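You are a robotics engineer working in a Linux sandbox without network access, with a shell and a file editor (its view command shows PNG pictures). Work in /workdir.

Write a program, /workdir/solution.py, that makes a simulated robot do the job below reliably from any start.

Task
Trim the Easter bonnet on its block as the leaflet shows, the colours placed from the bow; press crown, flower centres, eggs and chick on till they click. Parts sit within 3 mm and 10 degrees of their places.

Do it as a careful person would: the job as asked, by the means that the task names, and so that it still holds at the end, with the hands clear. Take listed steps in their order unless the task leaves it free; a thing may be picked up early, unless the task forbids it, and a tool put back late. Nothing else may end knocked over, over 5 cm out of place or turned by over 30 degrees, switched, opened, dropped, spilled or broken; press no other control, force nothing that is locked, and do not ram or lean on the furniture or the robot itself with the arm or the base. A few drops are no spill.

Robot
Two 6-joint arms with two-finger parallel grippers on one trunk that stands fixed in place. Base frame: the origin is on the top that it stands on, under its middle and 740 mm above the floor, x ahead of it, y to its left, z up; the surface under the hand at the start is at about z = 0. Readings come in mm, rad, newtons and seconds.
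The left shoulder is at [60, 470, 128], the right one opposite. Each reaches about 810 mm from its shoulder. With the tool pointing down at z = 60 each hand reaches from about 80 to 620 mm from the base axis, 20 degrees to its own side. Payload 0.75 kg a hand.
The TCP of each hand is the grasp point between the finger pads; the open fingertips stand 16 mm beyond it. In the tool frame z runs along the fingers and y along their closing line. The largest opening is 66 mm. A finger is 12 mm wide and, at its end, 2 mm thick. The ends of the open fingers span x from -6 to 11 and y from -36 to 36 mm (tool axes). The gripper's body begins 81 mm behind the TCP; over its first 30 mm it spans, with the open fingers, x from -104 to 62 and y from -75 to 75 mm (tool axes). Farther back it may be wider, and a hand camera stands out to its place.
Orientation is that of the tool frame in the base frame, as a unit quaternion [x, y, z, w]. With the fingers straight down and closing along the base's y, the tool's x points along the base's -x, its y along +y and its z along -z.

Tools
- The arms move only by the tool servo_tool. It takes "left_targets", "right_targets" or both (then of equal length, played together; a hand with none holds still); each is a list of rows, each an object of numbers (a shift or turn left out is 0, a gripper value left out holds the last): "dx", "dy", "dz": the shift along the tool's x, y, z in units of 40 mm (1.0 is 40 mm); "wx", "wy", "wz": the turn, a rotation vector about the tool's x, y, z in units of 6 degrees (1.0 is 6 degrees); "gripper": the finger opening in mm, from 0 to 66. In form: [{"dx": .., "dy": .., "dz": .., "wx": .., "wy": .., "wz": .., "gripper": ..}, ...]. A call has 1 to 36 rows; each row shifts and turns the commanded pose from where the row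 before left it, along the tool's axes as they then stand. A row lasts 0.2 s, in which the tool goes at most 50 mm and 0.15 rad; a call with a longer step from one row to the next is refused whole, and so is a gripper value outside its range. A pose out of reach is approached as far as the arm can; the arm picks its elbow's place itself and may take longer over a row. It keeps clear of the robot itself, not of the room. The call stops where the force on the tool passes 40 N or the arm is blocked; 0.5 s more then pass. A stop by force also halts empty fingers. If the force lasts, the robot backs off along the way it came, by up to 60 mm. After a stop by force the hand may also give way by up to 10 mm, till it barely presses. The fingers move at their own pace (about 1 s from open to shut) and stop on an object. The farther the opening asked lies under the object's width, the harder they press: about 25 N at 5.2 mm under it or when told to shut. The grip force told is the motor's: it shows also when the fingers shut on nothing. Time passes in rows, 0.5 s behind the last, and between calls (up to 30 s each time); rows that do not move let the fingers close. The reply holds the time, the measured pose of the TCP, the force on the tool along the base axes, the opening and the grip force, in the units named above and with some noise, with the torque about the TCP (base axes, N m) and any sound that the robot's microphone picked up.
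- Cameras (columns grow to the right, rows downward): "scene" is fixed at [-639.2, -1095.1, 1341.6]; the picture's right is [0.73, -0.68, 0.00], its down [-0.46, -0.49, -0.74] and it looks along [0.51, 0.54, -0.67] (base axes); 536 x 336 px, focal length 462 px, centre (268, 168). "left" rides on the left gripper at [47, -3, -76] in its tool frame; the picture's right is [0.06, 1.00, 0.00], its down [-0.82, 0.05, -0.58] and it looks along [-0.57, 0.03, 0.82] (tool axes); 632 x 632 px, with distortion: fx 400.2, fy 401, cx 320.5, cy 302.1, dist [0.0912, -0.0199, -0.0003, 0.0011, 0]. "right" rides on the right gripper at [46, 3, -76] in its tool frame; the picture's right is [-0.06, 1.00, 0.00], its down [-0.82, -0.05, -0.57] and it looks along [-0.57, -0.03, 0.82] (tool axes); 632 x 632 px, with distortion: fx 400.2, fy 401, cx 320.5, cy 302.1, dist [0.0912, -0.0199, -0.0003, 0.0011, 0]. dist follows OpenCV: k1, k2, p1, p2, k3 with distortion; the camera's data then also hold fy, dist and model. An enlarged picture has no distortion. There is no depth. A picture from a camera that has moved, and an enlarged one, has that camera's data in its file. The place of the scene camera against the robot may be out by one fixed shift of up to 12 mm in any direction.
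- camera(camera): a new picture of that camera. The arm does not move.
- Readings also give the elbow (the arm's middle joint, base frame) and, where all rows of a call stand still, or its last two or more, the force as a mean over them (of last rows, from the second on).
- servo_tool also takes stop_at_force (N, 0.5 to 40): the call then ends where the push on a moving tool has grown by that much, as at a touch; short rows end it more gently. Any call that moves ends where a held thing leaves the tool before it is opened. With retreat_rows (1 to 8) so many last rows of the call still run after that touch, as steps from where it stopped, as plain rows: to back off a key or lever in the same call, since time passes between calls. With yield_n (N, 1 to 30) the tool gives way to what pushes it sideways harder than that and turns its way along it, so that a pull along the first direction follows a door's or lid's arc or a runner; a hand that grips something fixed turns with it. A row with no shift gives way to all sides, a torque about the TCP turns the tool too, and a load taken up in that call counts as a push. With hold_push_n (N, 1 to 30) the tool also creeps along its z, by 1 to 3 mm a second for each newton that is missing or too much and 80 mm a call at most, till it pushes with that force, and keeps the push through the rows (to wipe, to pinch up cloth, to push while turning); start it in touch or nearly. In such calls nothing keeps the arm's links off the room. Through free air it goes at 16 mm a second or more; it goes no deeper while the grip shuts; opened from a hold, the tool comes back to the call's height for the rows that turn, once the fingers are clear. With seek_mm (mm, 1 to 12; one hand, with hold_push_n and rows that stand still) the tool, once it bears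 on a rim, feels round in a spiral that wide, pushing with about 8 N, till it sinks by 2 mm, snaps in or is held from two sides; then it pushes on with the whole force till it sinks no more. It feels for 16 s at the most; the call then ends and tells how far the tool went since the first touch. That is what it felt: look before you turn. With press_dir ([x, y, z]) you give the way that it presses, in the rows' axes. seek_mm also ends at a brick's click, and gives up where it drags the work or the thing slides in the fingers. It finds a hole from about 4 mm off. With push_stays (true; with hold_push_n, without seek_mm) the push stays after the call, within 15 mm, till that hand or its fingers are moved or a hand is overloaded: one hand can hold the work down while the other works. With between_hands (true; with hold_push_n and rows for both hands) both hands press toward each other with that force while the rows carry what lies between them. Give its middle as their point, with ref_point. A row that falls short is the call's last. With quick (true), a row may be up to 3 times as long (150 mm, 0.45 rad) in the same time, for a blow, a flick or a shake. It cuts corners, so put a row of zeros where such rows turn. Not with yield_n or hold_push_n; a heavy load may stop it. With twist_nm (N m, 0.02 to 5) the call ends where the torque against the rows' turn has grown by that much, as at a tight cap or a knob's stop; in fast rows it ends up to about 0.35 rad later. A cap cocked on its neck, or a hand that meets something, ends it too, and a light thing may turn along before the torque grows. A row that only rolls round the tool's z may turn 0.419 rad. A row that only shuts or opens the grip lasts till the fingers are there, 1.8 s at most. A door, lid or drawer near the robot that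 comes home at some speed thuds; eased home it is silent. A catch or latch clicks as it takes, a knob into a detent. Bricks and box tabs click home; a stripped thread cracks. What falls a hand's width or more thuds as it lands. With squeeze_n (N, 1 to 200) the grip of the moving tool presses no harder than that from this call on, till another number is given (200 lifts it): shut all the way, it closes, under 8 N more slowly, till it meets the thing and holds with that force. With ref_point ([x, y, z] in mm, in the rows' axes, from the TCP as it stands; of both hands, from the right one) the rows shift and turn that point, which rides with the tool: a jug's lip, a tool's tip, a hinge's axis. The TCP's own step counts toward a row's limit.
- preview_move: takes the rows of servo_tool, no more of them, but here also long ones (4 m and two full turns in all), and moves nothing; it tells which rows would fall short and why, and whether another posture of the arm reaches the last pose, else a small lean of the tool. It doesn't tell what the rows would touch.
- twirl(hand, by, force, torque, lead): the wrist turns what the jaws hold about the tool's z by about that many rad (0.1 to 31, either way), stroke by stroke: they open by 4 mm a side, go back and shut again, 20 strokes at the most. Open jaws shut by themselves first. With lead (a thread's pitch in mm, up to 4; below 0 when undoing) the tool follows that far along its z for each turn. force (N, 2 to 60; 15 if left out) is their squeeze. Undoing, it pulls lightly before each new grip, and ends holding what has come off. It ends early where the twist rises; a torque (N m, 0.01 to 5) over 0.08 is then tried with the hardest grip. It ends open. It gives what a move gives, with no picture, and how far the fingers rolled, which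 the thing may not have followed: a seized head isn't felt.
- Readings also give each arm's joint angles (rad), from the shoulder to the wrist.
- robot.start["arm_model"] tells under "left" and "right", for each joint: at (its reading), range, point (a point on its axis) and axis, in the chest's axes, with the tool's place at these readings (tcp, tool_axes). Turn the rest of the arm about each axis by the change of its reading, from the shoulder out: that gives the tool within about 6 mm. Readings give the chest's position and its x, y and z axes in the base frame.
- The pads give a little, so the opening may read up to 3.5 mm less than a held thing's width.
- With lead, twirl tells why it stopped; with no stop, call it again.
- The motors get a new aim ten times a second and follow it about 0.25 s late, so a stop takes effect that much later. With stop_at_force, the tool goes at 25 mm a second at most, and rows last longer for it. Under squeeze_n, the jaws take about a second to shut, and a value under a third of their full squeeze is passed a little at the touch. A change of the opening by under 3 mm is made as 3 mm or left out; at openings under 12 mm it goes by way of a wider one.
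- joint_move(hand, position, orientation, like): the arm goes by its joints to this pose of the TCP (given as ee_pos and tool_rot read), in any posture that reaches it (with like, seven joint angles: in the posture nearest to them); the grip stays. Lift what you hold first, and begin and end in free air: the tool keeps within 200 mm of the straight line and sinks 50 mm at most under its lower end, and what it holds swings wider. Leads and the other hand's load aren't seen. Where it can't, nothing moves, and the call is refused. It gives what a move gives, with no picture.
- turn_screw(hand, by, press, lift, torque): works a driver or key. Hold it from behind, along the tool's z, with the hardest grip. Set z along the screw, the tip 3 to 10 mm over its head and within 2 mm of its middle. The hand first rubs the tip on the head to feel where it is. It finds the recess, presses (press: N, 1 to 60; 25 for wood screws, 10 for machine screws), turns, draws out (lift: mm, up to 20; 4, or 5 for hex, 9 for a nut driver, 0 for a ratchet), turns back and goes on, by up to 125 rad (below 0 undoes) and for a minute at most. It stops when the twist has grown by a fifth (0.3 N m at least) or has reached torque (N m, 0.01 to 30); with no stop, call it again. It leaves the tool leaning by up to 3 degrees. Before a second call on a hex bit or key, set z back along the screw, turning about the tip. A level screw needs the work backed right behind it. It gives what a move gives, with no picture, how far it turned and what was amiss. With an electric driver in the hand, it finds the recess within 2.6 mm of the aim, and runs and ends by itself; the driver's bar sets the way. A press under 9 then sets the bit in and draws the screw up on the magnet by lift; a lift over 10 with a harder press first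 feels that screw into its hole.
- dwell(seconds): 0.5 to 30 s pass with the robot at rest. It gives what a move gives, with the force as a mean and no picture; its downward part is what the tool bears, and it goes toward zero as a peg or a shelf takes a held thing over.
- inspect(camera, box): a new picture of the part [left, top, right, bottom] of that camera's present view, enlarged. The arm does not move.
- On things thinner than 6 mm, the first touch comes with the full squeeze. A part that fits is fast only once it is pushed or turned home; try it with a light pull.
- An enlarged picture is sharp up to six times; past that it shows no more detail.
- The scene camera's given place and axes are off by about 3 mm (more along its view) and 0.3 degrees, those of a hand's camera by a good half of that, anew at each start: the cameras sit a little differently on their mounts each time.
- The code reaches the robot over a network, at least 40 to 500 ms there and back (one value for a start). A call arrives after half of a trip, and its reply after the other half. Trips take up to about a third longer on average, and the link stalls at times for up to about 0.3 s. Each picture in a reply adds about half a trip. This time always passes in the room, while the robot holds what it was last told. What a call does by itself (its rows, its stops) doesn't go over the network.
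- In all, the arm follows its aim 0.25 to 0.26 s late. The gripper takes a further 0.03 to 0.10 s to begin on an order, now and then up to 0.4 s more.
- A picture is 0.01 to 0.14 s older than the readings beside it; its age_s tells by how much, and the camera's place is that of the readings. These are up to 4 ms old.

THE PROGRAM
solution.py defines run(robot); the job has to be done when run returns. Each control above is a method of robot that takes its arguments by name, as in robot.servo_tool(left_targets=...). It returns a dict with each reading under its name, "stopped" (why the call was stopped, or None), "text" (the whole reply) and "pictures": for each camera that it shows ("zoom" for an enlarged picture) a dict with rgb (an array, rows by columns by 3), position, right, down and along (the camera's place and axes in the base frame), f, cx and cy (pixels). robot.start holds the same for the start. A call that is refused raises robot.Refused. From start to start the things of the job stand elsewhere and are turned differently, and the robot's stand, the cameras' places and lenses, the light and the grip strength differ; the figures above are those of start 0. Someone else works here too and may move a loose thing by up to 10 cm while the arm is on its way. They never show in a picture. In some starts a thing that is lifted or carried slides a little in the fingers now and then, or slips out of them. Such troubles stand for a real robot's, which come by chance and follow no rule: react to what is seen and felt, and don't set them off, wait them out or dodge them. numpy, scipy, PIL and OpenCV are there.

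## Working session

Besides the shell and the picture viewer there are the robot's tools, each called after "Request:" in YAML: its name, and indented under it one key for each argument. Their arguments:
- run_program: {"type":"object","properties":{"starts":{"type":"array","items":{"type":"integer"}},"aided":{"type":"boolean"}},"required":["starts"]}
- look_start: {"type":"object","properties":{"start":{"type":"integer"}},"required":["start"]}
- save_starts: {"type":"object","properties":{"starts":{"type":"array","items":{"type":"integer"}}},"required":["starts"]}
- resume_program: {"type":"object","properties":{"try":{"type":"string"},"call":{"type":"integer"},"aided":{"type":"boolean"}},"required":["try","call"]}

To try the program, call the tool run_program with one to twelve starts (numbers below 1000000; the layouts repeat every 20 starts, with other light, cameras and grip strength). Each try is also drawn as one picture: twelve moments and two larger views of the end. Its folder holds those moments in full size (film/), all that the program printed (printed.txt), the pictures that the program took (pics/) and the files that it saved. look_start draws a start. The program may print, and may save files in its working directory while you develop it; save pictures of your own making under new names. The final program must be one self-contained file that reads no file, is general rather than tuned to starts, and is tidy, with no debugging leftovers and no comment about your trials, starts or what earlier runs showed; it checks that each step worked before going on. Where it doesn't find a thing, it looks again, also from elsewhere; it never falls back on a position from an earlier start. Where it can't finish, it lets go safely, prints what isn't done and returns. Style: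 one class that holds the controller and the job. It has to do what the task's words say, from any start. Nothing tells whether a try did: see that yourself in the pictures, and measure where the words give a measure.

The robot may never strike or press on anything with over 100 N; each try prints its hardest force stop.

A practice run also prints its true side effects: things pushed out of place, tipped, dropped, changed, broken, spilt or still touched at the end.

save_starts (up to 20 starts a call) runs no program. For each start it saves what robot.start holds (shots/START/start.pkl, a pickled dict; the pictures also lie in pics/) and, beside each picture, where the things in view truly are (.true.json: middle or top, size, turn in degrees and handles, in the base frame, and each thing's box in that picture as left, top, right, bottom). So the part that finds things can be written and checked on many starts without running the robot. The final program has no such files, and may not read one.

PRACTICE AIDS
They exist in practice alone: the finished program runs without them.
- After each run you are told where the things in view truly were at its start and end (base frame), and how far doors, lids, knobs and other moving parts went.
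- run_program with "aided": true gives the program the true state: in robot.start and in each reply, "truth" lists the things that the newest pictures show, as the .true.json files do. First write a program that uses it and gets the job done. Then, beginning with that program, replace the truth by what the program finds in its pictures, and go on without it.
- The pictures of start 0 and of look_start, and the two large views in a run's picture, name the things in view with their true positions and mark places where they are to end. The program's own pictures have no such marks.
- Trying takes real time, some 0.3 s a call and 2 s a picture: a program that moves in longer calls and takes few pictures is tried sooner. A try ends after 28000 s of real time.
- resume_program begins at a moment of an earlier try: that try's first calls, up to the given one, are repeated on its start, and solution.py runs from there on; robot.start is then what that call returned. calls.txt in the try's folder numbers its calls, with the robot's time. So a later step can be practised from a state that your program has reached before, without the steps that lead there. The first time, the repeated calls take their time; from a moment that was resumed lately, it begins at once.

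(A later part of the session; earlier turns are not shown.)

```bash
cd /workdir && cat src/30_vision.py src/35_detect.py
```

```text
# ---------------------------------------------------------------- pictures

TABLE_RGB = np.array([106., 122., 133.])
# Stretches of log(red / green) and log(blue / green), counted from the table's, that each colour covers.
HUES = {"table": (-0.03, 0.02, 0.03, -0.03), "white": (0.14, -0.12, 0.2, -0.2), "blue": (-0.085, 0.09, -0.36, 0.23),
        "purple": (0.28, 0.36, 0.48, 0.72), "lilac": (0.25, 0.1, 0.36, 0.29), "pink": (0.42, 0., 0.68, 0.07),
        "red": (0.95, 0.15, 1.25, 0.35), "orange": (0.66, -0.58, 0.8, -0.92), "brown": (0.37, -0.24, 0.5, -0.42),
        "wood": (0.36, -0.42, 0.5, -0.62), "straw": (0.23, -0.43, 0.29, -0.7), "gold": (0.3, -0.92, 0.32, -1.3),
        "green": (-0.1, -0.34, -0.5, -0.59), "lime": (-0.28, -0.56, -0.47, -0.7)}
LABEL = {name: k for k, name in enumerate([*HUES, "dark"])}
AKIN = {"green": ["lime"], "lime": ["green"], "wood": ["brown"], "brown": ["wood"]}
# What rims, stripes and shaded sides look like.
FRINGE = {"straw": ["white"], "gold": ["straw"], "wood": ["straw"], "orange": ["brown", "red", "white"], "blue": ["white"],
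          "lime": ["white"]}


def hue_table():
    grid = np.stack(np.meshgrid(*[np.arange(-160, 160) / 100] * 2, indexing="ij"), -1)
    away = []
    for ends in HUES.values():
        start, span = np.array(ends[:2]), np.subtract(ends[2:], ends[:2])
        away.append(norm(grid - start - np.clip((grid - start) @ span / (span @ span), 0, 1)[..., None] * span))
    return np.argmin(away, 0).astype(np.uint8)


HUE_TABLE = hue_table()


def table_colour(pictures):
    """The table's colour in one camera's pictures: the most common bluish tint between the picture's top and the fingers."""
    pixels = np.vstack([cv2.blur(p["rgb"], (5, 5))[:200:4, ::4].reshape(-1, 3) for p in pictures]).astype(float)
    pixels = pixels[(pixels.mean(1) > 0.6 * np.median(pixels.mean(1))) & (pixels.max(1) < 248)]
    blue = np.log((pixels[:, 2] + 8) / (pixels[:, 0] + 8))
    return np.median(pixels[np.abs(blue - np.percentile(blue, 80)) < 0.08], 0)


def given_frame(picture):
    left, _, right = np.linalg.svd(np.array([picture["right"], picture["down"], picture["along"]], float).T)
    return pose(picture["position"], left @ right)


def make_view(picture, table):
    rgb = cv2.GaussianBlur(picture["rgb"].astype(np.float32), (0, 0), 0.7) * np.float32(TABLE_RGB / table)
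    log = np.log(cv2.GaussianBlur(rgb, (0, 0), 0.7) + 8) - np.float32(np.log(TABLE_RGB + 8))
    red, blue = log[..., 0] - log[..., 1], log[..., 2] - log[..., 1]
    label = HUE_TABLE[np.clip(red * 100 + 160.5, 0, 319).astype(int), np.clip(blue * 100 + 160.5, 0, 319).astype(int)]
    label[(label <= LABEL["white"]) & (log.mean(2) < -0.8)] = LABEL["dark"]
    return SimpleNamespace(rgb=rgb, label=label, frame=given_frame(picture), size=np.array(label.shape[::-1]),
                           focal=np.array([picture["f"], picture.get("fy", picture["f"])]),
                           centre=np.array([picture["cx"], picture["cy"]]) - 0.5,
                           dist=np.array(picture.get("dist", np.zeros(5)), float))


def project(view, points):
    local = (points - view.frame[:3, 3]) @ view.frame[:3, :3]
    x, y = np.moveaxis(local[..., :2] / np.maximum(local[..., 2:], 1.), -1, 0)
    k1, k2, p1, p2 = view.dist[:4]
    r2 = np.minimum(x * x + y * y, 2.)
    gain = 1 + k1 * r2 + k2 * r2 * r2
    return np.stack([x * gain + 2 * p1 * x * y + p2 * (r2 + 2 * x * x),
                     y * gain + 2 * p2 * x * y + p1 * (r2 + 2 * y * y)], -1) * view.focal + view.centre


def at_height(view, pixel, z):
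    """Where the ray through a pixel meets the level z; None if it doesn't."""
    matrix = np.array([[view.focal[0], 0, view.centre[0]], [0, view.focal[1], view.centre[1]], [0, 0, 1]])
    ray = view.frame[:3, :3] @ np.r_[cv2.undistortPoints(np.array([[pixel]], float), matrix, view.dist)[0, 0], 1]
    return view.frame[:3, 3] + ray * (z - view.frame[2, 3]) / ray[2] if ray[2] < -0.2 * norm(ray) else None


def labels_at(view, pixels):
    """Colour labels at the pixels; what lies off the picture counts as dark, like the fingers."""
    index = np.rint(pixels).astype(int)
    inside = ((index >= 0) & (index < view.size)).all(-1)
    index = np.where(inside[..., None], index, 0)
    return np.where(inside, view.label[index[..., 1], index[..., 0]], LABEL["dark"])


def is_colour(labels, colour, fringe=False):
    names = [colour, *AKIN.get(colour, []), *(FRINGE.get(colour, []) if fringe else [])]
    return np.isin(np.arange(len(LABEL)), [LABEL[name] for name in names])[labels]


def outline(view, solids, frame):
    """Points of the part, with their picture normals, along the outline that convex solids have together."""
    points, normals, pixels, polygons = [], [], [], []
    for solid in solids:
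        flat = project(view, carry(frame, solid))
        hull = cv2.convexHull(flat.astype(np.float32), returnPoints=False)[:, 0]
        after = np.roll(hull, -1)
        side = flat[after] - flat[hull]
        length = norm(side) + 1e-9
        inside = (np.abs(flat - view.size / 2) < view.size).all(1)
        ends = np.r_[0, np.cumsum(length * (inside[hull] & inside[after]) + 1e-9)]
        count = int(np.clip(ends[-1] / 3, 8, 240))
        walked = (np.arange(count) + 0.5) * ends[-1] / count
        k = np.searchsorted(ends, walked) - 1
        share = ((walked - ends[k]) / length[k])[:, None]
        points.append(solid[hull[k]] * (1 - share) + solid[after[k]] * share)
        pixels.append(flat[hull[k]] + side[k] * share)
        normals.append(side[k, ::-1] * [1, -1] / length[k, None])
        polygons.append(np.rint(np.clip(flat[hull], -4000, 4000) * 16).astype(np.int32))
    points, normals, pixels = np.vstack(points), np.vstack(normals), np.vstack(pixels)
    covered = np.zeros(view.label.shape, np.uint8)
    for polygon in polygons:
        cv2.fillConvexPoly(covered, polygon, 1, shift=4)
    beyond = np.clip(np.rint(pixels + 2 * normals), 0, view.size - 1).astype(int)
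    free = covered[beyond[:, 1], beyond[:, 0]] == 0
    return points[free], normals[free]


def facing(view, ring, frame):
    points, faces = ring
    sight = carry(inv(frame), view.frame[None, :3, 3]) - points
    return np.sum(sight * faces, 1) > 0.3 * norm(sight)


def find_edges(view, points, normals, reach, colour):
    """Look along each normal for an edge: one that leaves the colour (or a "darker" thing), else the sharpest.

    Returns the pixels found, where one was found, and where the picture was clear enough to tell."""
    start = project(view, points)
    step = max(0.5, reach / 12)
    offsets = np.arange(-np.ceil(reach / step) - 6, np.ceil(reach / step) + 7) * step
    line = start[:, None] + normals[:, None] * offsets[:, None]
    profile = cv2.remap(view.rgb, *np.moveaxis(np.float32(line), -1, 0), cv2.INTER_LINEAR, borderMode=cv2.BORDER_REPLICATE)
    slope = norm(profile[:, 2:] - profile[:, :-2]) / (2 * step)
    before, peak, after = slope[:, 4:-6], slope[:, 5:-5], slope[:, 6:-4]
    score = np.minimum(peak, 12 + peak / 4) * ((peak >= before) & (peak > after) & (peak > 2.5))
    score = score / (1 + (offsets[6:-6] / reach) ** 2)
    labels = labels_at(view, line)
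    dark = labels == LABEL["dark"]
    hidden = dark[:, 11:-1] & dark[:, 12:] | dark[:, :-12] & dark[:, 1:-11]
    hidden &= colour != "dark"
    if colour in ("dark", "darker"):
        score = score * ((profile[:, 7:-5] - profile[:, 5:-7]).sum(-1) > 0)
    elif colour:
        own = is_colour(labels, colour, True).astype(float)
        inner = (own[:, :-12] + own[:, 2:-10] + own[:, 4:-8]) / 3
        outer = (own[:, 8:-4] + own[:, 10:-2] + own[:, 12:]) / 3
        score = score * np.minimum(1, 1.5 * inner) * (1 - 0.85 * outer)
    rows, best = np.arange(len(start)), score.argmax(1)
    before, peak, after = before[rows, best], peak[rows, best], after[rows, best]
    offset = offsets[6:-6][best] + step * np.clip((before - after) / np.minimum(2 * (before - 2 * peak + after), -1e-6), -1, 1)
    found = (score[rows, best] > 0.6) & ~hidden[rows, best]
    return start + normals * offset[:, None], found, found | ~hidden[:, hidden.shape[1] // 2]


def match_edges(view, form, colour, frame, reach):
    """Rows of [point of the part, picture normal, pixel found, is of the outline], and the outline's clear length."""
    rows, clear = [np.zeros((0, 8))], 0
    for tint, solids in form.solids.items():
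        points, normals = outline(view, solids, frame)
        if len(points) and (tint is None or reach <= 8):
            pixels, found, seen = find_edges(view, carry(frame, points), normals, reach, tint or colour)
            rows.append(np.c_[points, normals, pixels, np.full(len(points), tint is None)][found])
            clear += seen.sum() * (tint is None)
    scale = view.focal[0] / norm(frame[:3, 3] - view.frame[:3, 3])
    for ring in form.creases if reach <= 4 else ():
        flat = project(view, carry(frame, ring[0]))
        along = np.roll(flat, -1, 0) - np.roll(flat, 1, 0)
        keep = facing(view, ring, frame)
        keep &= np.arange(len(keep)) % max(1, int(5 / np.mean(norm(along)) + 0.5)) == 0
        if keep.any() and scale > 1.5:
            normals = along[keep, ::-1] * [1, -1] / (norm(along[keep])[:, None] + 1e-9)
            pixels, found, _ = find_edges(view, carry(frame, ring[0][keep]), normals, min(reach, 0.8 * scale), None)
            rows.append(np.c_[ring[0][keep], normals, pixels, np.zeros(keep.sum())][found])
    return np.vstack(rows), clear


def misfit(view, rows, frame):
    """How far the matched edges lie off the part's, and how that changes with a nudge of the part."""
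    points = carry(frame, rows[:, :3])
    across = np.sum(project(view, points + np.vstack([np.zeros(3), np.eye(3) / 100])[:, None]) * rows[:, 3:5], -1)
    pull = (across[1:] - across[0]).T * 100
    return np.sum(rows[:, 5:7] * rows[:, 3:5], 1) - across[0], np.c_[pull, np.cross(points - frame[:3, 3], pull)]


def fit(views, form, colour, frame, slack, reaches=(8, 4, 2.5, 2)):
    """Lay the part's edges on those of the pictures, letting its pose give by about slack (three shifts, three turns).

    Returns its pose, the information on that, the share of the clear outline that fits, and how many points do."""
    prior, firmness = frame, np.diag(1 / np.square(slack))
    for reach in reaches:
        matches = [match_edges(view, form, colour, frame, reach) for view in views]
        for width in (reach / 2, reach / 4, reach / 5):
            information, pull, good = np.zeros((6, 6)), firmness @ gap(prior, frame), 0
            for view, (rows, _) in zip(views, matches):
                error, slope = misfit(view, rows, frame)
                weight = min(1, 50 / (len(rows) + 1)) / (width ** 2 + error ** 2) * width ** 2 / (width ** 2 + error ** 2)
                information += slope.T @ (slope * weight[:, None])
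                pull += slope.T @ (error * weight)
                good += np.sum((np.abs(error) < 1.) * rows[:, 7])
            frame = nudged(frame, np.linalg.solve(information + firmness, pull))
    return SimpleNamespace(frame=frame, information=information, points=good,
                           share=good / (sum(clear for _, clear in matches) + 3))


def search(view, form, colour, stances, around):
    """Slide the part's silhouette over the picture, by up to around mm from each of these poses (all at one spot).

    Returns the best agreement (from -1 to 1) for each of them, and the pose that has it."""
    middle = carry(stances[0], np.array([[0, 0, form.height / 2]]))[0]
    sight = middle - view.frame[:3, 3]
    grain = max(form.radius, form.height / 2) / 20
    axes = np.linalg.qr(np.c_[sight, view.frame[:3, :2]])[0]
    axes = (axes * np.sign(axes[:, 0] @ sight))[:, [1, 2, 0]]
    half, margin = 30, int(around / grain) + 1
    lens = SimpleNamespace(frame=pose(view.frame[:3, 3], axes), focal=norm(sight) / grain, centre=half, dist=np.zeros(5))
    steps = np.arange(-half - margin, half + margin + 1) * grain
    labels = labels_at(view, project(view, middle + steps[:, None] * axes[:, 0] + steps[:, None, None] * axes[:, 1]))
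    clear = np.float32(labels != LABEL["dark"])
    own = np.float32(is_colour(labels, colour))
    exact = np.float32(labels == LABEL[colour])
    scores, frames = [], []
    for stance in stances:
        body = np.zeros((2 * half + 1,) * 2, np.uint8)
        for solid in form.solids[None]:
            hull = cv2.convexHull(np.float32(project(lens, carry(stance, solid))))
            cv2.fillConvexPoly(body, np.int32(hull * 16), 1, shift=4)
        body = cv2.erode(body, np.ones((2, 2)), anchor=(0, 0)) & cv2.erode(body, np.ones((2, 2)), anchor=(1, 1))
        rim = np.float32(cv2.dilate(body, np.ones((7, 7))) - body)
        body = np.float32(body)
        overlap = lambda image, mask: cv2.matchTemplate(image, mask / mask.sum(), cv2.TM_CCORR)
        score = overlap(own * 0.8 + exact * 0.2 + (1 - clear) * 0.55, body) - 0.5 * overlap(own + (1 - clear) * 0.3, rim)
        for ring in form.marks:
            mark = np.zeros_like(body)
            dots = np.rint(project(lens, carry(stance, ring[0][facing(view, ring, stance)]))).astype(int)
            mark[dots[:, 1], dots[:, 0]] = 1
            if len(dots):
                score += 0.3 * overlap(clear - own, mark)
        row, column = np.unravel_index(score.argmax(), score.shape)
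        ray = sight + ((column - margin) * axes[:, 0] + (row - margin) * axes[:, 1]) * grain
        scores.append(score.max())
        frames.append(shifted(stance, ray * sight[2] / ray[2] - sight))
    return np.array(scores), np.array(frames)


def sample(view, points):
    """The picture's colours at these rows of points."""
    return cv2.remap(view.rgb, *np.moveaxis(np.float32(project(view, points)), -1, 0), cv2.INTER_LINEAR)


def meeting(views, points):
    """Where the cameras' rays through their points (views by cases by 3) meet, and by how much they miss each other."""
    rays = unit(points - np.array([view.frame[None, :3, 3] for view in views]))
    across = np.eye(3) * 1.003 - rays[..., None] * rays[..., None, :]
    place = np.linalg.solve(across.sum(0), (across @ points[..., None]).sum(0))
    return place[..., 0], norm((across @ (points[..., None] - place))[..., 0]).max(0)


# ---------------------------------------------------------------- finding things

COUNT = {("block", "wood"): 1, ("brim", "straw"): 1, ("crown", "straw"): 1, ("band", "lilac"): 1, ("nest", "brown"): 1,
         ("leaf", "green"): 3, ("large", "pink"): 1, ("large", "lilac"): 1, ("large", "purple"): 1,
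         ("small", "purple"): 1, ("small", "white"): 1, ("small", "pink"): 1, ("centre", "gold"): 3,
         ("chick", "gold"): 1, ("egg", "blue"): 1, ("egg", "orange"): 1, ("egg", "lime"): 1}
ROLLING = ("egg", "centre", "chick")
WORK_AREA = (np.array([150., 100.]), 800.)
LOST, ROUGH, SURE = range(3)    # how well a thing's pose is known


def part(sort, frame, known):
    """A thing of the job; step is the leaflet's step that it has been put in place for."""
< truncated lines 265-325 >
...urned about its head to where the picture shows its beak and eyes; and how clearly it does."""
    turned = pose(carry(frame, HEAD[None])[0], spin(2, np.arange(360) * DEG)) @ pose(-HEAD)
    head, beak, eyes = (np.log(sample(view, carry(turned, points)) + 8) for points in (HEAD[None] + UP * 8, BEAK, EYES))
    red = beak - np.median(head, 0)
    front = np.sum(turned[:, :3, 0] * unit(view.frame[:3, 3] - carry(frame, HEAD[None])), 1)
    score = np.mean(red[..., 0] - red[..., 1], 1) + 0.2 * np.mean(np.median(head[..., 0]) - eyes[..., 0], 1)
    score = np.mean([np.roll(score, k) for k in range(-3, 4)], 0) * np.clip(1 + 3 * front, 0, 1)
    return turned[score.argmax()], score.max()


def belied(view, frame):
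    """Whether the end of a flower centre that faces the camera has a bore where none belongs, or none where one does."""
    along = unit(view.frame[:3, 3] - frame[:3, 3]) @ frame[:3, 2]
    z = SHAPES["centre"].height * (along > 0)
    inner, outer = np.median(sample(view, carry(frame, np.array([circle(1.2, z, 12), circle(4.3, z, 12)])))[..., 0], 1)
    return abs(along) > 0.4 and (inner < 0.75 * outer) == (along > 0)


def brim_turn(views, frame):
    """How far the brim is turned from that pose, by where the pictures show its bow and its pins."""
    turns, score = np.arange(-60, 61) * DEG / 3, 0
    pins = [lathe([(1.2, z) for z in range(4, 18, 3)], 4, pin[:12, :2].mean(0)) for pin in SHAPES["brim"].solids["darker"]]
    bow = np.array([[83.2 + x, y, 6] for x in (-2, 0, 2) for y in range(-9, 10, 2)])
    for view in views:
        for points, colour in ((np.vstack(pins[::2]), "brown"), (np.vstack(pins[1::2]), "green"), (bow, "red")):
            labels = labels_at(view, project(view, carry(frame @ pose(rot=spin(2, turns)), points)))
            score = score + np.sum(is_colour(labels, colour) + 0.3 * (labels == LABEL["dark"]), 1)
    return turns[np.argmax(np.convolve(score, [1, 2, 3, 2, 1], "same") - 100 * np.abs(turns))]


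def judge(views, sort, found, form=None):
    """Add how much of the fitted part shows, has its colour, and has bare table around it; and one figure for all that."""
    form, labels, within, around = form or SHAPES[sort[0]], [], [], []
    for view in views:
        points, normals = outline(view, form.solids[None], found.frame)
        pixels = project(view, carry(found.frame, points))
        labels.append(view.label[silhouette(view, form, found.frame) > 0])
        within.append(labels_at(view, pixels - 3 * normals))
        around.append(labels_at(view, pixels + 4 * normals))
    labels, within, around = map(np.concatenate, (labels, within, around))
    found.sort, found.view = sort, views[0]
    found.shown = np.sum(within != LABEL["dark"]) / (len(within) + 1)
    found.filled = is_colour(labels, sort[1], True).sum() / (np.sum(labels != LABEL["dark"]) + 1)
    found.bare = np.sum(around == LABEL["table"]) / (np.sum(around != LABEL["dark"]) + 1)
    found.quality = found.share * found.filled
    return found


def slack_of(kind, frame, tumbled=False):
    """How far the pose of a resting part is free to differ from the one assumed."""
    if tumbled and kind != "block":
        return np.r_[20, 20, 12, [0.15 if tilt(frame) > 0.1 or kind != "brim" else 0.03] * 2, 0.3]
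    return np.r_[20, 20, 6 if kind in ROLLING else 1, [0.15 if tilt(frame) > 0.1 else 0.01] * 2, 0.3]


def examine(views, sort, place, around, doubt=0., tumbled=False):
    """The best fit of this sort of part within about around mm of the place. Doubt (0 to 1) is that in the camera's pose."""
    (kind, colour), form = sort, SHAPES[sort[0]]
    scores, frames = map(np.array, zip(*(search(view, form, colour, stances(kind, place, tumbled), around) for view in views)))
    places, misses = meeting(views, middle(kind, frames))
    scores, frames = scores.mean(0) - 0.02 * misses, shifted(frames[0], places - middle(kind, frames[0]))
    best = None
    for k in np.argsort(-scores)[:5 * len(views) if tumbled else 3 if kind in ROLLING else 1]:
        if scores[k] < max(0.4 if tumbled else 0.45, scores.max() - 0.12):
            break
        slack = slack_of(kind, frames[k], tumbled) + doubt * np.array([0, 0, 30, 0.08, 0.08, 0])
        size = form.radius * views[0].focal[0] / norm(frames[k, :3, 3] - views[0].frame[:3, 3])
        coarse = [size * 0.3 * doubt + 8, size * 0.15 * doubt + 8] if doubt > 0.5 else [max(4, size / 6)] * tumbled
        found = fit(views, form, colour, frames[k], slack, [*coarse, max(4, size / 8), 4, 2.5, 2])
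        if kind == "brim" and (frame := toward_bow(views[0], found.frame)) is not None:
            found = fit(views, form, colour, frame, slack, (5, 3, 2, 2))
        judge(views, sort, found)
        found.quality += 0.5 * (scores[k] - scores.max())
        found.quality -= 0.15 * sum(belied(view, found.frame) for view in views if kind == "centre" and len(views) > 1)
        if best is None or found.quality > best.quality:
            best = found
    return best


def spot(view, sorts, doubt=0., tumbled=False, bonnet=None):
    """All parts of these sorts that the picture shows on the table, or on the bonnet if its place is given."""
    results, bare = [], cv2.integral(np.uint8(view.label == LABEL["table"]))
    for colour in dict.fromkeys(sort[1] for sort in sorts):
        mask = np.uint8(view.label == LABEL[colour] if colour == "lime" else is_colour(view.label, colour))
        for _ in range(3):
            mask = cv2.morphologyEx(cv2.morphologyEx(mask, cv2.MORPH_CLOSE, np.ones((3, 3))), cv2.MORPH_OPEN, np.ones((3, 3)))
            count, blobs, stats, centres = cv2.connectedComponentsWithStats(mask)
            for k in range(1, count):
                left, top = np.maximum(stats[k, :2] - stats[k, 2:4].max(), 0)
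                right, bottom = np.minimum(stats[k, :2] + stats[k, 2:4] + stats[k, 2:4].max(), view.size)
                on_table = bare[bottom, right] - bare[top, right] - bare[bottom, left] + bare[top, left] > stats[k, 4] / 2
                fits = []
                for sort, level in ((sort, level) for sort in sorts for level in (0, BLOCK_TOP + 6)):
                    form = SHAPES[sort[0]]
                    place = at_height(view, centres[k], level + min(form.radius, form.height / 2))
                    if sort[1] != colour or stats[k, 4] <= 30 or place is None or norm(place[:2] - WORK_AREA[0]) > WORK_AREA[1]:
                        continue
                    if not (bonnet is not None and norm((place - bonnet)[:2]) < 100 if level else on_table):
                        continue
                    distance = norm(place - view.frame[:3, 3])
                    fill = stats[k, 4] * (distance / view.focal[0]) ** 2 / (np.pi * form.radius ** 2)
                    if distance < 650 and view.frame[2, 3] > 0.45 * distance and 0.2 < fill < 5:
                        fits.append(examine([view], sort, np.r_[place[:2], level], form.radius * 1.2, doubt, tumbled))
                best = max(filter(None, fits), key=lambda found: found.quality, default=None)
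                if best and best.quality > 0.35 and best.shown > 0.3:
                    results.append(best)
                    mask[cv2.dilate(silhouette(view, SHAPES[best.sort[0]], best.frame), np.ones((5, 5))) > 0] = 0
                else:
                    mask[blobs == k] = 0
    return results


def coloured(view, sort, frame, block=None):
    """The share of the part's silhouette that has its colour; None if less than half of it shows past the block."""
    points = np.vstack(SHAPES[sort[0]].solids[None])[::7]
    points = carry(frame, points if sort[0] == "band" else points * 0.75 + np.array([0, 0, points[:, 2].mean()]) * 0.25)
    labels, sights = labels_at(view, project(view, points)), points - view.frame[:3, 3]
    clear = (labels != LABEL["dark"]) & (sights @ view.frame[:3, 2] > 20)
    if block is not None:
        clear &= norm((points + sights * (BLOCK_TOP - points[:, 2:]) / sights[:, 2:] - block.frame[:3, 3])[:, :2]) > 80
    return np.mean(is_colour(labels[clear], sort[1], True)) if clear.mean() > 0.5 else None


def apart(one, other):
    return norm(middle(one.sort[0], one.frame) - middle(other.sort[0], other.frame))


def clash(one, other):
    """Whether these two can't both be where they seem to be."""
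    sizes = sorted(SHAPES[found.sort[0]].radius for found in (one, other))
    nested = (one.sort[0] in ROLLING) != (other.sort[0] in ROLLING) and one.sort[1] != other.sort[1]
    return apart(one, other) < 0.7 * sum(sizes) and not nested


def gather(sightings, views):
    """Merge what several pictures show into things, and keep the best attested ones."""
    groups, candidates, things = [], [], []
    for found in sorted(sightings, key=lambda found: -found.quality * found.points ** 0.3):
        alike = [group for group in groups if group[0].sort == found.sort and clash(group[0], found)]
        alike[0].append(found) if alike else groups.append([found])
    block = max((group for group in groups if group[0].sort[0] == "block"), key=len, default=[None])[0]
    for group in groups:
        (kind, colour), shown = group[0].sort, [found.view for found in group[:5]]
        trials = [fit(shown, SHAPES[kind], colour, found.frame, slack_of(kind, found.frame), (5, 3, 2))
                  for found in group[:3 if kind in ROLLING else 1]]
        best = max(trials, key=lambda trial: trial.share)
        shares = [coloured(view, (kind, colour), best.frame, None if kind == "block" else block) for view in views]
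        shares = [share for share in shares if share is not None]
        if shares and np.median(shares) > 0.5:
            score = np.mean(shares) * np.sqrt(len(group)) * np.mean([found.quality for found in group[:3]]) * best.share
            candidates.append((score, part((kind, colour), best.frame, ROUGH if kind in ROLLING else SURE)))
    for score, thing in sorted(candidates, key=lambda pair: -pair[0]):
        wanted = sum(other.sort == thing.sort for other in things) < COUNT[thing.sort]
        if wanted and score > 0.2 and not any(clash(thing, other) for other in things):
            things.append(thing)
    for sort, count in COUNT.items():
        things += [part(sort, pose([300, 0, 0]), LOST) for _ in range(count - sum(thing.sort == sort for thing in things))]
    return things


# ---------------------------------------------------------------- calibration
# An arm's errors: six joint offsets, the sag of three joints, and nudges of its stand and of its hand.

ERROR_SPREAD = np.r_[0.02, 0.02, 0.02, 0.05, 0.04, 0.06, 0.002, 0.002, 0.01, [6.] * 3, [0.008] * 3, 0.3, 0.3, 0.5, [0.004] * 3]


def gravity(hand, q):
    """Roughly the torque of the arm's weight on each joint, in N m."""
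    tool, axes, points = links(hand, q)
    masses = [(7.8, 3, points[..., 1, :] * 0.35 + points[..., 2, :] * 0.65),
              (7.4, 3, points[..., 2, :] * 0.45 + points[..., 3, :] * 0.55),
              (8.8, 5, points[..., 3, :] + 80 * tool[..., :3, 2])]
    torque = np.zeros(q.shape)
    for (weight, _, centre), last in zip(masses, (2, 3, 5)):
        moment = np.cross(centre[..., None, :] - points, [0, 0, -weight / 1000])
        torque[..., :last] += np.sum(moment * axes, -1)[..., :last]
    return torque


def joint_error(hand, q, errors):
    return errors[:6] + gravity(hand, q) * [0, errors[6], errors[7], errors[8], errors[8], 0]


def stand(hand, errors):
    return nudged(pose(SHOULDER[hand]), errors[9:15]) @ pose(-SHOULDER[hand])


def flange(errors):
    return nudged(pose(FINGERTIP), errors[15:]) @ pose(-FINGERTIP)


def true_tool(hand, q, errors):
    return stand(hand, errors) @ links(hand, q + joint_error(hand, q, errors))[0] @ flange(errors)


def true_joints(hand, tool, errors):
    """The joint readings at which the TCP truly has that pose."""
    q = joints(hand, inv(stand(hand, errors)) @ tool @ inv(flange(errors)))
    return q - joint_error(hand, q, errors)


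def mount_by_fingers(views, mount, opening):
    """The camera's pose on the tool, put right by where the fingers are in all of these pictures."""
    view = SimpleNamespace(**{**vars(views[0]), "frame": mount, "rgb": np.median([view.rgb for view in views], 0)})
    return inv(fit([view], fingers(opening), "dark", pose(), [3, 3, 3, 0.001, 0.001, 0.001], (24, 12, 6, 3, 2)).frame) @ mount


def calibrate(sightings, mounts, errors):
    """Both arms' errors, from fits of things that stand on the table and that several pictures show."""
    marks, index = [], []
    for found in sightings:
        near = [k for k, mark in enumerate(marks) if mark.sort == found.sort
                and (COUNT[mark.sort] == 1 or norm(mark.frame[:2, 3] - found.frame[:2, 3]) < 35)]
        index.append(near[0] if near else len(marks))
        marks += [] if near else [found]
    index = np.array(index)
    local = np.array([inv(found.view.frame) @ found.frame for found in sightings])
    q = np.array([found.view.q for found in sightings])
    left = np.array([found.view.hand == "left" for found in sightings])
    period = np.array([np.pi / 3 * (SHAPES[found.sort[0]].period == np.pi / 3) for found in sightings])
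    roots = []
    for found, turns in zip(sightings, period):
        floor = np.diag(np.square([0.25, 0.25, 0.25, 0.002, 0.002, 0.005 if turns else 10.]))
        axes = np.kron(np.eye(2), found.view.frame[:3, :3])
        firm = axes.T @ found.information @ inv(np.eye(6) + floor @ found.information) @ axes
        values, vectors = np.linalg.eigh((firm + firm.T) / 2)
        roots.append(np.sqrt(np.maximum(values, 0))[:, None] * vectors.T)
    roots, size = np.array(roots), len(ERROR_SPREAD)

    def residuals(x):
        cameras = np.zeros_like(local)
        for hand, mine, own in zip(HANDS, (left, ~left), x[:2 * size].reshape(2, -1) * ERROR_SPREAD):
            cameras[mine] = true_tool(hand, q[mine], own) @ mounts[hand]
        frames, mark = cameras @ local, x[2 * size:].reshape(-1, 3)[index]
        off = np.c_[frames[:, :2, 3] - mark[:, :2], frames[:, 2, 3], -frames[:, 1, 2], frames[:, 0, 2],
                    wrap(heading(frames[:, :3, 0]) - mark[:, 2] / 50, np.pi / 3) * (period > 0)]
        return (roots @ (off.reshape(-1, 2, 3) @ cameras[:, :3, :3]).reshape(-1, 6, 1))[..., 0]

    x = np.r_[np.concatenate([errors[hand] / ERROR_SPREAD for hand in HANDS]),
              np.ravel([[*mark.frame[:2, 3], 50 * heading(mark.frame[:3, 0])] for mark in marks])]
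    prior = np.r_[np.ones(2 * size), np.zeros(3 * len(marks))]
    for width in (100, 30, 10, 5, 3, 3, 3, 3):
        now = residuals(x)
        weight = 1 / np.sqrt(1 + np.sum(now ** 2, 1, keepdims=True) / width ** 2)
        slope = np.array([((residuals(x + step) - now) * weight).ravel() for step in np.eye(len(x)) * 1e-4]) * 1e4
        x = x - np.linalg.solve(slope @ slope.T + np.diag(prior + 1e-4), slope @ (now * weight).ravel() + prior * x)
    return dict(zip(HANDS, x[:2 * size].reshape(2, -1) * ERROR_SPREAD)), norm(residuals(x))
```

```bash
cd /workdir && sed -n 10,78p src/35_detect.py
```

```text
def part(sort, frame, known):
    """A thing of the job; step is the leaflet's step that it has been put in place for."""
    return SimpleNamespace(sort=sort, kind=sort[0], frame=frame, known=known, step=None)


def middle(kind, frame):
    return frame[..., :3, 3] + frame[..., :3, 2] * SHAPES[kind].height / 2


def standing(place, yaw):
    return pose(place, spin(2, yaw))


def levels(kind, frame):
    """Heights of the points all over the part."""
    return carry(frame, np.vstack(SHAPES[kind].solids[None]))[..., 2]


def rested(kind, place, yaw, tip, twist=0.):
    """The part twisted, tipped toward the heading yaw, and set down with its middle over the place."""
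    rot = spin(2, yaw) @ spin(1, tip) @ spin(2, twist)
    frame = pose(place - rot[..., 2] * SHAPES[kind].height / 2, rot)
    return shifted(frame, UP * (place[2] - levels(kind, frame).min(-1))[..., None])


def stances(kind, place, tumbled):
    """The ways in which the part may rest at that place: as it is laid out, or after a fall."""
    period = SHAPES[kind].period if kind != "brim" else 0
    twists = np.arange(6) * period / 6 if period else np.zeros(1)
    frames = [*standing(place, twists), *(rested(kind, place, np.arange(16) * np.pi / 8, np.pi / 2) if kind in ROLLING else [])]
    if tumbled and kind != "block":
        frames += [] if kind == "brim" else [*rested(kind, place, twists, np.pi)]
        for tip in (12, 24) if kind == "brim" else (25, 50, 75, 100, 130, 155):
            frames += [*rested(kind, place, np.arange(12)[:, None] * np.pi / 6, tip * DEG, twists[::3]).reshape(-1, 4, 4)]
    return frames


def silhouette(view, form, frame):
    mask = np.zeros(view.label.shape, np.uint8)
    for solid in form.solids[None]:
        hull = cv2.convexHull(np.float32(np.clip(project(view, carry(frame, solid)), -4000, 4000)))
        cv2.fillConvexPoly(mask, np.int32(hull * 16), 1, shift=4)
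    return mask


def hide(view, form, frame, margin=2):
    """Mark what this shape covers in the picture as not to be seen."""
    if (frame[:3, 3] - view.frame[:3, 3]) @ view.frame[:3, 2] > form.radius / 2:
        view.label[cv2.dilate(silhouette(view, form, frame), np.ones((2 * margin + 1,) * 2)) > 0] = LABEL["dark"]


def toward_bow(view, frame):
    """The brim's pose, turned to where the picture shows its red bow; None if it doesn't."""
    arcs = np.stack([circle(radius, 5, 360) for radius in range(80, 90, 2)])
    red = np.mean(labels_at(view, project(view, carry(frame, arcs))) == LABEL["red"], 0)
    windows = np.array([np.roll(red, -k) for k in range(-9, 10)])
    best = windows.sum(0).argmax()
    if windows[:, best].sum() > 4:
        return frame @ pose(rot=spin(2, (best + np.average(range(-9, 10), weights=windows[:, best])) * DEG))


def toward_beak(view, frame):
    """The chick upright, turned about its head to where the picture shows its beak and eyes; and how clearly it does."""
    turned = pose(carry(frame, HEAD[None])[0], spin(2, np.arange(360) * DEG)) @ pose(-HEAD)
    head, beak, eyes = (np.log(sample(view, carry(turned, points)) + 8) for points in (HEAD[None] + UP * 8, BEAK, EYES))
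    red = beak - np.median(head, 0)
    front = np.sum(turned[:, :3, 0] * unit(view.frame[:3, 3] - carry(frame, HEAD[None])), 1)
```

```bash
cd /workdir && cat src/40_space.py src/45_grips.py
```

```text
# ---------------------------------------------------------------- room to move

CELL, CORNER, CELLS = 2.5, np.array([-300., -900.]), (420, 760)
GRID = CORNER + CELL * np.stack(np.meshgrid(*map(np.arange, CELLS), indexing="ij"), -1)
TIERS = np.array([0, 5, 10, 17, 26, 40, 54, 68, 85, 105, 130, 170, 220, 290, 380, 600])
CLUTTER_HEIGHT, SLAT_HEIGHT, FOOT_HEIGHT, RACK_HEIGHT, RACK_PIN_HEIGHT = 68., 40., 32., 10., 17.


def paint(heights, points, height, combine=np.maximum):
    """Raise (or lower) the map to that height within the convex hull of the points."""
    hull = cv2.convexHull(np.float32((points[:, 1::-1] - CORNER[::-1]) / CELL))
    mask = cv2.fillConvexPoly(np.zeros(CELLS, np.uint8), np.int32(hull * 16), 1, shift=4) > 0
    heights[mask] = combine(heights[mask], height)


def smooth(mask, *passes):
    for operation, size in passes:
        mask = cv2.morphologyEx(np.uint8(mask), operation, np.ones(size))
    return mask > 0


def count_colours(views, things):
    """For each cell, in how many pictures it is bare, brown, anything but bare, behind a part, or wood a little higher up."""
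    ground, counts = np.dstack([GRID, np.zeros(CELLS)]), np.zeros((6, *CELLS))
    for view in views:
        sight = ground - view.frame[:3, 3]
        steep = (sight @ view.frame[:3, 2] > 0.6 * norm(sight)) & (view.frame[2, 3] > 0.35 * norm(sight))
        pixels, masked = project(view, ground[steep]), SimpleNamespace(**{**vars(view), "label": view.label.copy()})
        for thing in things:
            hide(masked, SHAPES[thing.kind], thing.frame, 5)
        plain, labels = labels_at(view, pixels), labels_at(masked, pixels)
        above = labels_at(masked, project(view, ground[steep] + UP * SLAT_HEIGHT / 2))
        counts[:, steep] += [plain == LABEL["table"], labels == LABEL["brown"], ~np.isin(labels, [LABEL["table"], LABEL["dark"]]),
                             labels != plain, above == LABEL["wood"], above != LABEL["dark"]]
    return counts


def chart_room(views, things):
    """Height map of all that isn't a part of the job, from where the pictures show bare table and where they don't."""
    bare, brown, other, shaded, wood, seen = count_colours(views, things)
    free = smooth((bare > 0.1 * other) | (shaded > 0) & (other == 0), (cv2.MORPH_OPEN, (2, 2)), (cv2.MORPH_CLOSE, (2, 2)))
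    slats = smooth((wood > 0.6 * seen) & (wood > 1), (cv2.MORPH_OPEN, (2, 2)), (cv2.MORPH_DILATE, (5, 5)))
    heights = np.where(free, slats * SLAT_HEIGHT, CLUTTER_HEIGHT)
    strips = smooth((brown > 0.5 * other) & ~free, (cv2.MORPH_OPEN, (4, 4)), (cv2.MORPH_CLOSE, (1, 25)))
    count, blobs = cv2.connectedComponents(np.uint8(strips))
    for k in range(1, count):
        centre, sides, angle = cv2.minAreaRect(np.float32(GRID[blobs == k]))
        if 200 < max(sides) < 330 and 25 < min(sides) < 60 and centre[0] > 350:
            rack = standing([*centre, 0], angle * DEG + np.pi / 2 * (sides[1] > sides[0]))
            corners = np.array([[x, y, 0] for x in (-1, 1) for y in (-1, 1)])
            paint(heights, carry(rack, corners * [310 - max(sides) / 2, 28, 0]), RACK_HEIGHT, np.minimum)
            paint(heights, carry(rack, corners * [149, 19, 0]), RACK_HEIGHT)
            for along in np.arange(-2.5, 3) * 51.6:
                paint(heights, carry(rack, circle(1.5, 0, 8, (along, 0))), RACK_PIN_HEIGHT)
    wall = smooth((heights >= CLUTTER_HEIGHT) & (GRID[..., 0] > 480), (cv2.MORPH_OPEN, (17, 5)))
    foot = np.min(np.where(wall, GRID[..., 0], 750), 0, keepdims=True)
    beyond = GRID[..., 0] - cv2.morphologyEx(foot, cv2.MORPH_OPEN, np.ones((1, 17)))
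    heights = np.where(beyond > -12, np.maximum(heights * (beyond < -5), 1.75 * (beyond + 16)), heights)
    heights[GRID[..., 1] > GRID[smooth(free, (cv2.MORPH_OPEN, (9, 9)))][:, 1].max()] = 900
    for shoulder in SHOULDER.values():
        paint(heights, circle(135, 0, at=shoulder), FOOT_HEIGHT, np.minimum)
        paint(heights, circle(62, 0, at=shoulder), 170)
    paint(heights, circle(45, 0), 54)
    paint(heights, circle(22, 0), 900)
    return heights


def distance_field(heights):
    """For each tier and cell, how far the nearest thing on the map is; below zero inside of one."""
    level = []
    for tier in TIERS:
        solid = np.uint8(heights >= max(tier, 1))
        outside, inside = (cv2.distanceTransform(mask, cv2.DIST_L2, 5) for mask in (1 - solid, solid))
        level.append(np.clip(CELL * (outside - inside - 0.5 + solid), tier - heights * solid - 1e3 * (1 - solid), 250))
    return np.float32([np.min([level[k], *(np.hypot(np.maximum(level[j], 0), tier - TIERS[j]) for j in range(k))], 0)
                       for k, tier in enumerate(TIERS)])


def posts_of(thing):
    """Upright cylinders (x, y, radius, top, foot) that hold the thing between them and reach down through the table."""
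    form = SHAPES[thing.kind]
    if tilt(thing.frame) > 0.5:
        spine = carry(thing.frame, np.outer([0.3, 0.5, 0.7], UP * form.height))
        return np.array([(x, y, form.radius, levels(thing.kind, thing.frame).max(), -np.inf) for x, y, _ in spine])
    if thing.kind == "brim":
        rows = [(0, 0, 95, SHEET), (0, 0, 23.5, 17.4), (83, 0, 10, 7)]
        rows += [(*solid[-12:, :2].mean(0), 2.5, solid[-1, 2]) for solid in form.solids["darker"]]
    else:
        rows = {"block": [(0, 0, 78, BLOCK_TOP), (0, 0, 21, 67)], "crown": [(0, 0, 27.5, CROWN_TOP), (0, 0, 2.5, CROWN_PIN_TOP)]
                }.get(thing.kind, [(0, 0, form.radius, form.height)])
    rows = np.array(rows, float)
    tops = carry(thing.frame, rows[:, [0, 1, 3]])
    return np.c_[tops[:, :2], rows[:, 2], tops[:, 2] + rows[:, 2] * np.sin(tilt(thing.frame)), np.full(len(rows), -np.inf)]


def cell_of(points):
    return tuple(np.moveaxis(np.clip(np.rint((points[..., :2] - CORNER) / CELL).astype(int), 0, np.array(CELLS) - 1), -1, 0))


def hand_balls(opening):
    """Balls (x, y, z, radius) in the tool frame that cover the hand, with more to spare the farther back they are."""
    balls = [(0, 0, -130, 50), (0, 0, -200, 55), (-102, 0, -102, 9), (-80, 0, -119, 26)]
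    for side in (-1, 1):
        for back in (0, 5, 11, 19, 30, 44):
            section = finger_section(back) + [0, opening / 2, 0]
            points = [*section[1::2], section[1::2].mean(0), *(section[::2] if back < 10 else [])]
            balls += [(x, side * y, z, 0.08 * back) for x, y, z in points]
        balls += [(x, side * (opening / 2 + 20), -52, 18) for x in (-16, 18)]
        balls += [(0, side * 55, -92, 32), (0, side * 18, -92, 32)]
        balls += [(x, side * 10, z, 8) for x, z in ((42, -74), (60, -74), (60, -90))]
        balls += [(x, side * 28, z, 9) for x, z in ((-60, -102), (-81, -102), (-102, -102), (-102, -136))]
    return np.array(balls)


def clearance(room, points, radii=0.):
    """How far sets of balls stay off the things on the map and the posts."""
    row, column = cell_of(points)
    level = np.interp(points[..., 2], TIERS[:-1], np.arange(len(TIERS) - 1))
    below, above = (room.field[level.astype(int) + k, row, column] for k in (0, 1))
    free = below + (above - below) * (level % 1)
    low, high = points.reshape(-1, 3).min(0) - 60, points.reshape(-1, 3).max(0) + 60
    for x, y, radius, top, foot in room.posts:
        if low[0] - radius < x < high[0] + radius and low[1] - radius < y < high[1] + radius and top > low[2]:
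            out = np.hypot(points[..., 0] - x, points[..., 1] - y) - radius
            up = np.maximum(points[..., 2] - top, foot - points[..., 2])
            free = np.minimum(free, np.where((out > 0) & (up > 0), np.hypot(out, up), np.maximum(out, up)))
    return np.min(free - radii, -1)


def leeway_in(room, tools, balls):
    """How far the balls on a tool at these poses stay off all things and the table, which fingertips may come near."""
    points = carry(tools, balls[:, :3])
    return np.minimum(clearance(room, points, balls[:, 3]), np.min(points[..., 2] - balls[:, 3] + 5 * (balls[:, 3] < 3), -1))


# ---------------------------------------------------------------- grips and paths

# Height on the upright part where the pads meet it, how far the fingertips reach past that, and its width there.
GRIPS = {"brim": (11, 6, 47), "crown": (18, 6, 55), "band": (7, 4.5, 62), "nest": (7.5, 4.5, 45), "leaf": (10, 6, 60),
         "large": (13, 4, 51), "small": (16, 3.8, 33), "egg": (13.6, 6, 25.4), "centre": (17, 5, 16), "chick": (15, 5.5, 28)}
SOFT = {"leaf": 55, "egg": 23, "chick": 24}    # felt parts squash, holes and all: they are pinched just to this width
CUPS = ("leaf", "large", "small")
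LYING = {"egg": 100 * DEG, "centre": 86 * DEG, "chick": 97 * DEG}    # how far they tilt when they lie on the table
LEANS = np.array([0, 12, -12, 23, -23, 34, -34, 41, -41, 46, -46, 51, -51, 56, -56]) * DEG
MAX_LEAN, SEAT_LEAN, HOVER, WIDEST = 57 * DEG, 25 * DEG, 50., 66.


def grips(kind, frame):
    """Poses of the TCP from which the fingers can take the part, and how wide it is between them."""
    (height, depth, width), axis = GRIPS[kind], frame[:3, 2]
    if kind in CUPS or abs(axis[2]) > 0.8:
        count = 6 if kind in CUPS else 4 if kind == "chick" else 24
        ways = [(*frame[:3, :3] @ way, height, depth, width) for way in circle(1, 0, count)]
    else:
        level, length = np.cross(UP, axis) / norm(axis[:2]), SHAPES[kind].height
        ways = [(*level * side, min(height, 13.6), 4, width) for side in (-1, 1)]
        ways += [(*axis * side, length / 2, 4, length) for side in (-1, 1) if kind in ("egg", "centre")]
    leans = LEANS if kind in ROLLING or tilt(frame) > 0.3 else LEANS[:5]
    ways, lean = np.repeat(ways, len(leans), 0), np.tile(leans, len(ways))
    across, (height, depth, width) = ways[:, :3], ways[:, 3:].T
    rot = spin(2, heading(across) - np.pi / 2) @ spin(0, np.arcsin(np.clip(across[:, 2], -1, 1))) @ downward(0, lean)
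    tips = frame[:3, 3] + axis * height[:, None] + rot[..., 2] * depth[:, None]
    tips[:, 2] = np.maximum(tips[:, 2], max(levels(kind, frame).min(), 0) + 1.5 + 4.8 * np.abs(np.sin(lean)))
    return pose(tips - rot @ FINGERTIP, rot), width


def rides(thing, host):
    """Whether the loose thing lies in or on that cup."""
    off = middle(thing.kind, thing.frame) - middle(host.kind, host.frame)
    return host.kind in CUPS and not thing.step and off[2] > 1 and norm(off[:2]) < SHAPES[host.kind].radius + 4


def tipped(kind, frame, tip, place, yaws):
    """The part brought to that tilt by the shortest way, turned to these headings, and set down at the place."""
    twist = heading(frame[2, :3] * [-1, 1, 1])
    return rested(kind, place, yaws, tip, twist)


def variants(kind, frame):
    """The poses in which the part is just as right as in this one."""
    period = SHAPES[kind].period if kind != "brim" and SHAPES[kind].period else np.pi / 12
    return frame @ pose(rot=spin(2, np.arange(round(2 * np.pi / period)) * period))


def most_like(frames, frame):
    return frames[np.argmin(angle_between(frames, frame))]


def astride(width, spare=8):
    return np.minimum(width + spare, WIDEST)


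def leeway(q):
    """How far the nearest joint is from its limit; below zero out of reach."""
    return np.nan_to_num(np.minimum(q - JOINT_LOW, JOINT_HIGH - q).min(-1), nan=-1)


def lean_of(tools):
    return np.pi - tilt(tools)


def between(start, end, count=9):
    step = gap(end, start)
    return np.array([nudged(start, step * share) for share in np.linspace(0, 1, count)])


def strides(hand, path):
    """How long each step of a joint path is, with turns counted at 330 mm to the rad."""
    tools = links(hand, path)[0]
    return np.maximum(norm(np.diff(tools[:, :3, 3], axis=0)), 330 * angle_between(tools[1:], tools[:-1])) + 1e-6


def part_points(kind):
    """Points all over the part, close enough together that no pin gets between them."""
    form = SHAPES[kind]
    if kind == "brim":
        return circle(form.radius, 0, 30)
    return lathe([(form.radius * 0.35, 0), (form.radius * 0.7, 0), (form.radius, form.height / 2), (0, form.height)], 10)
```

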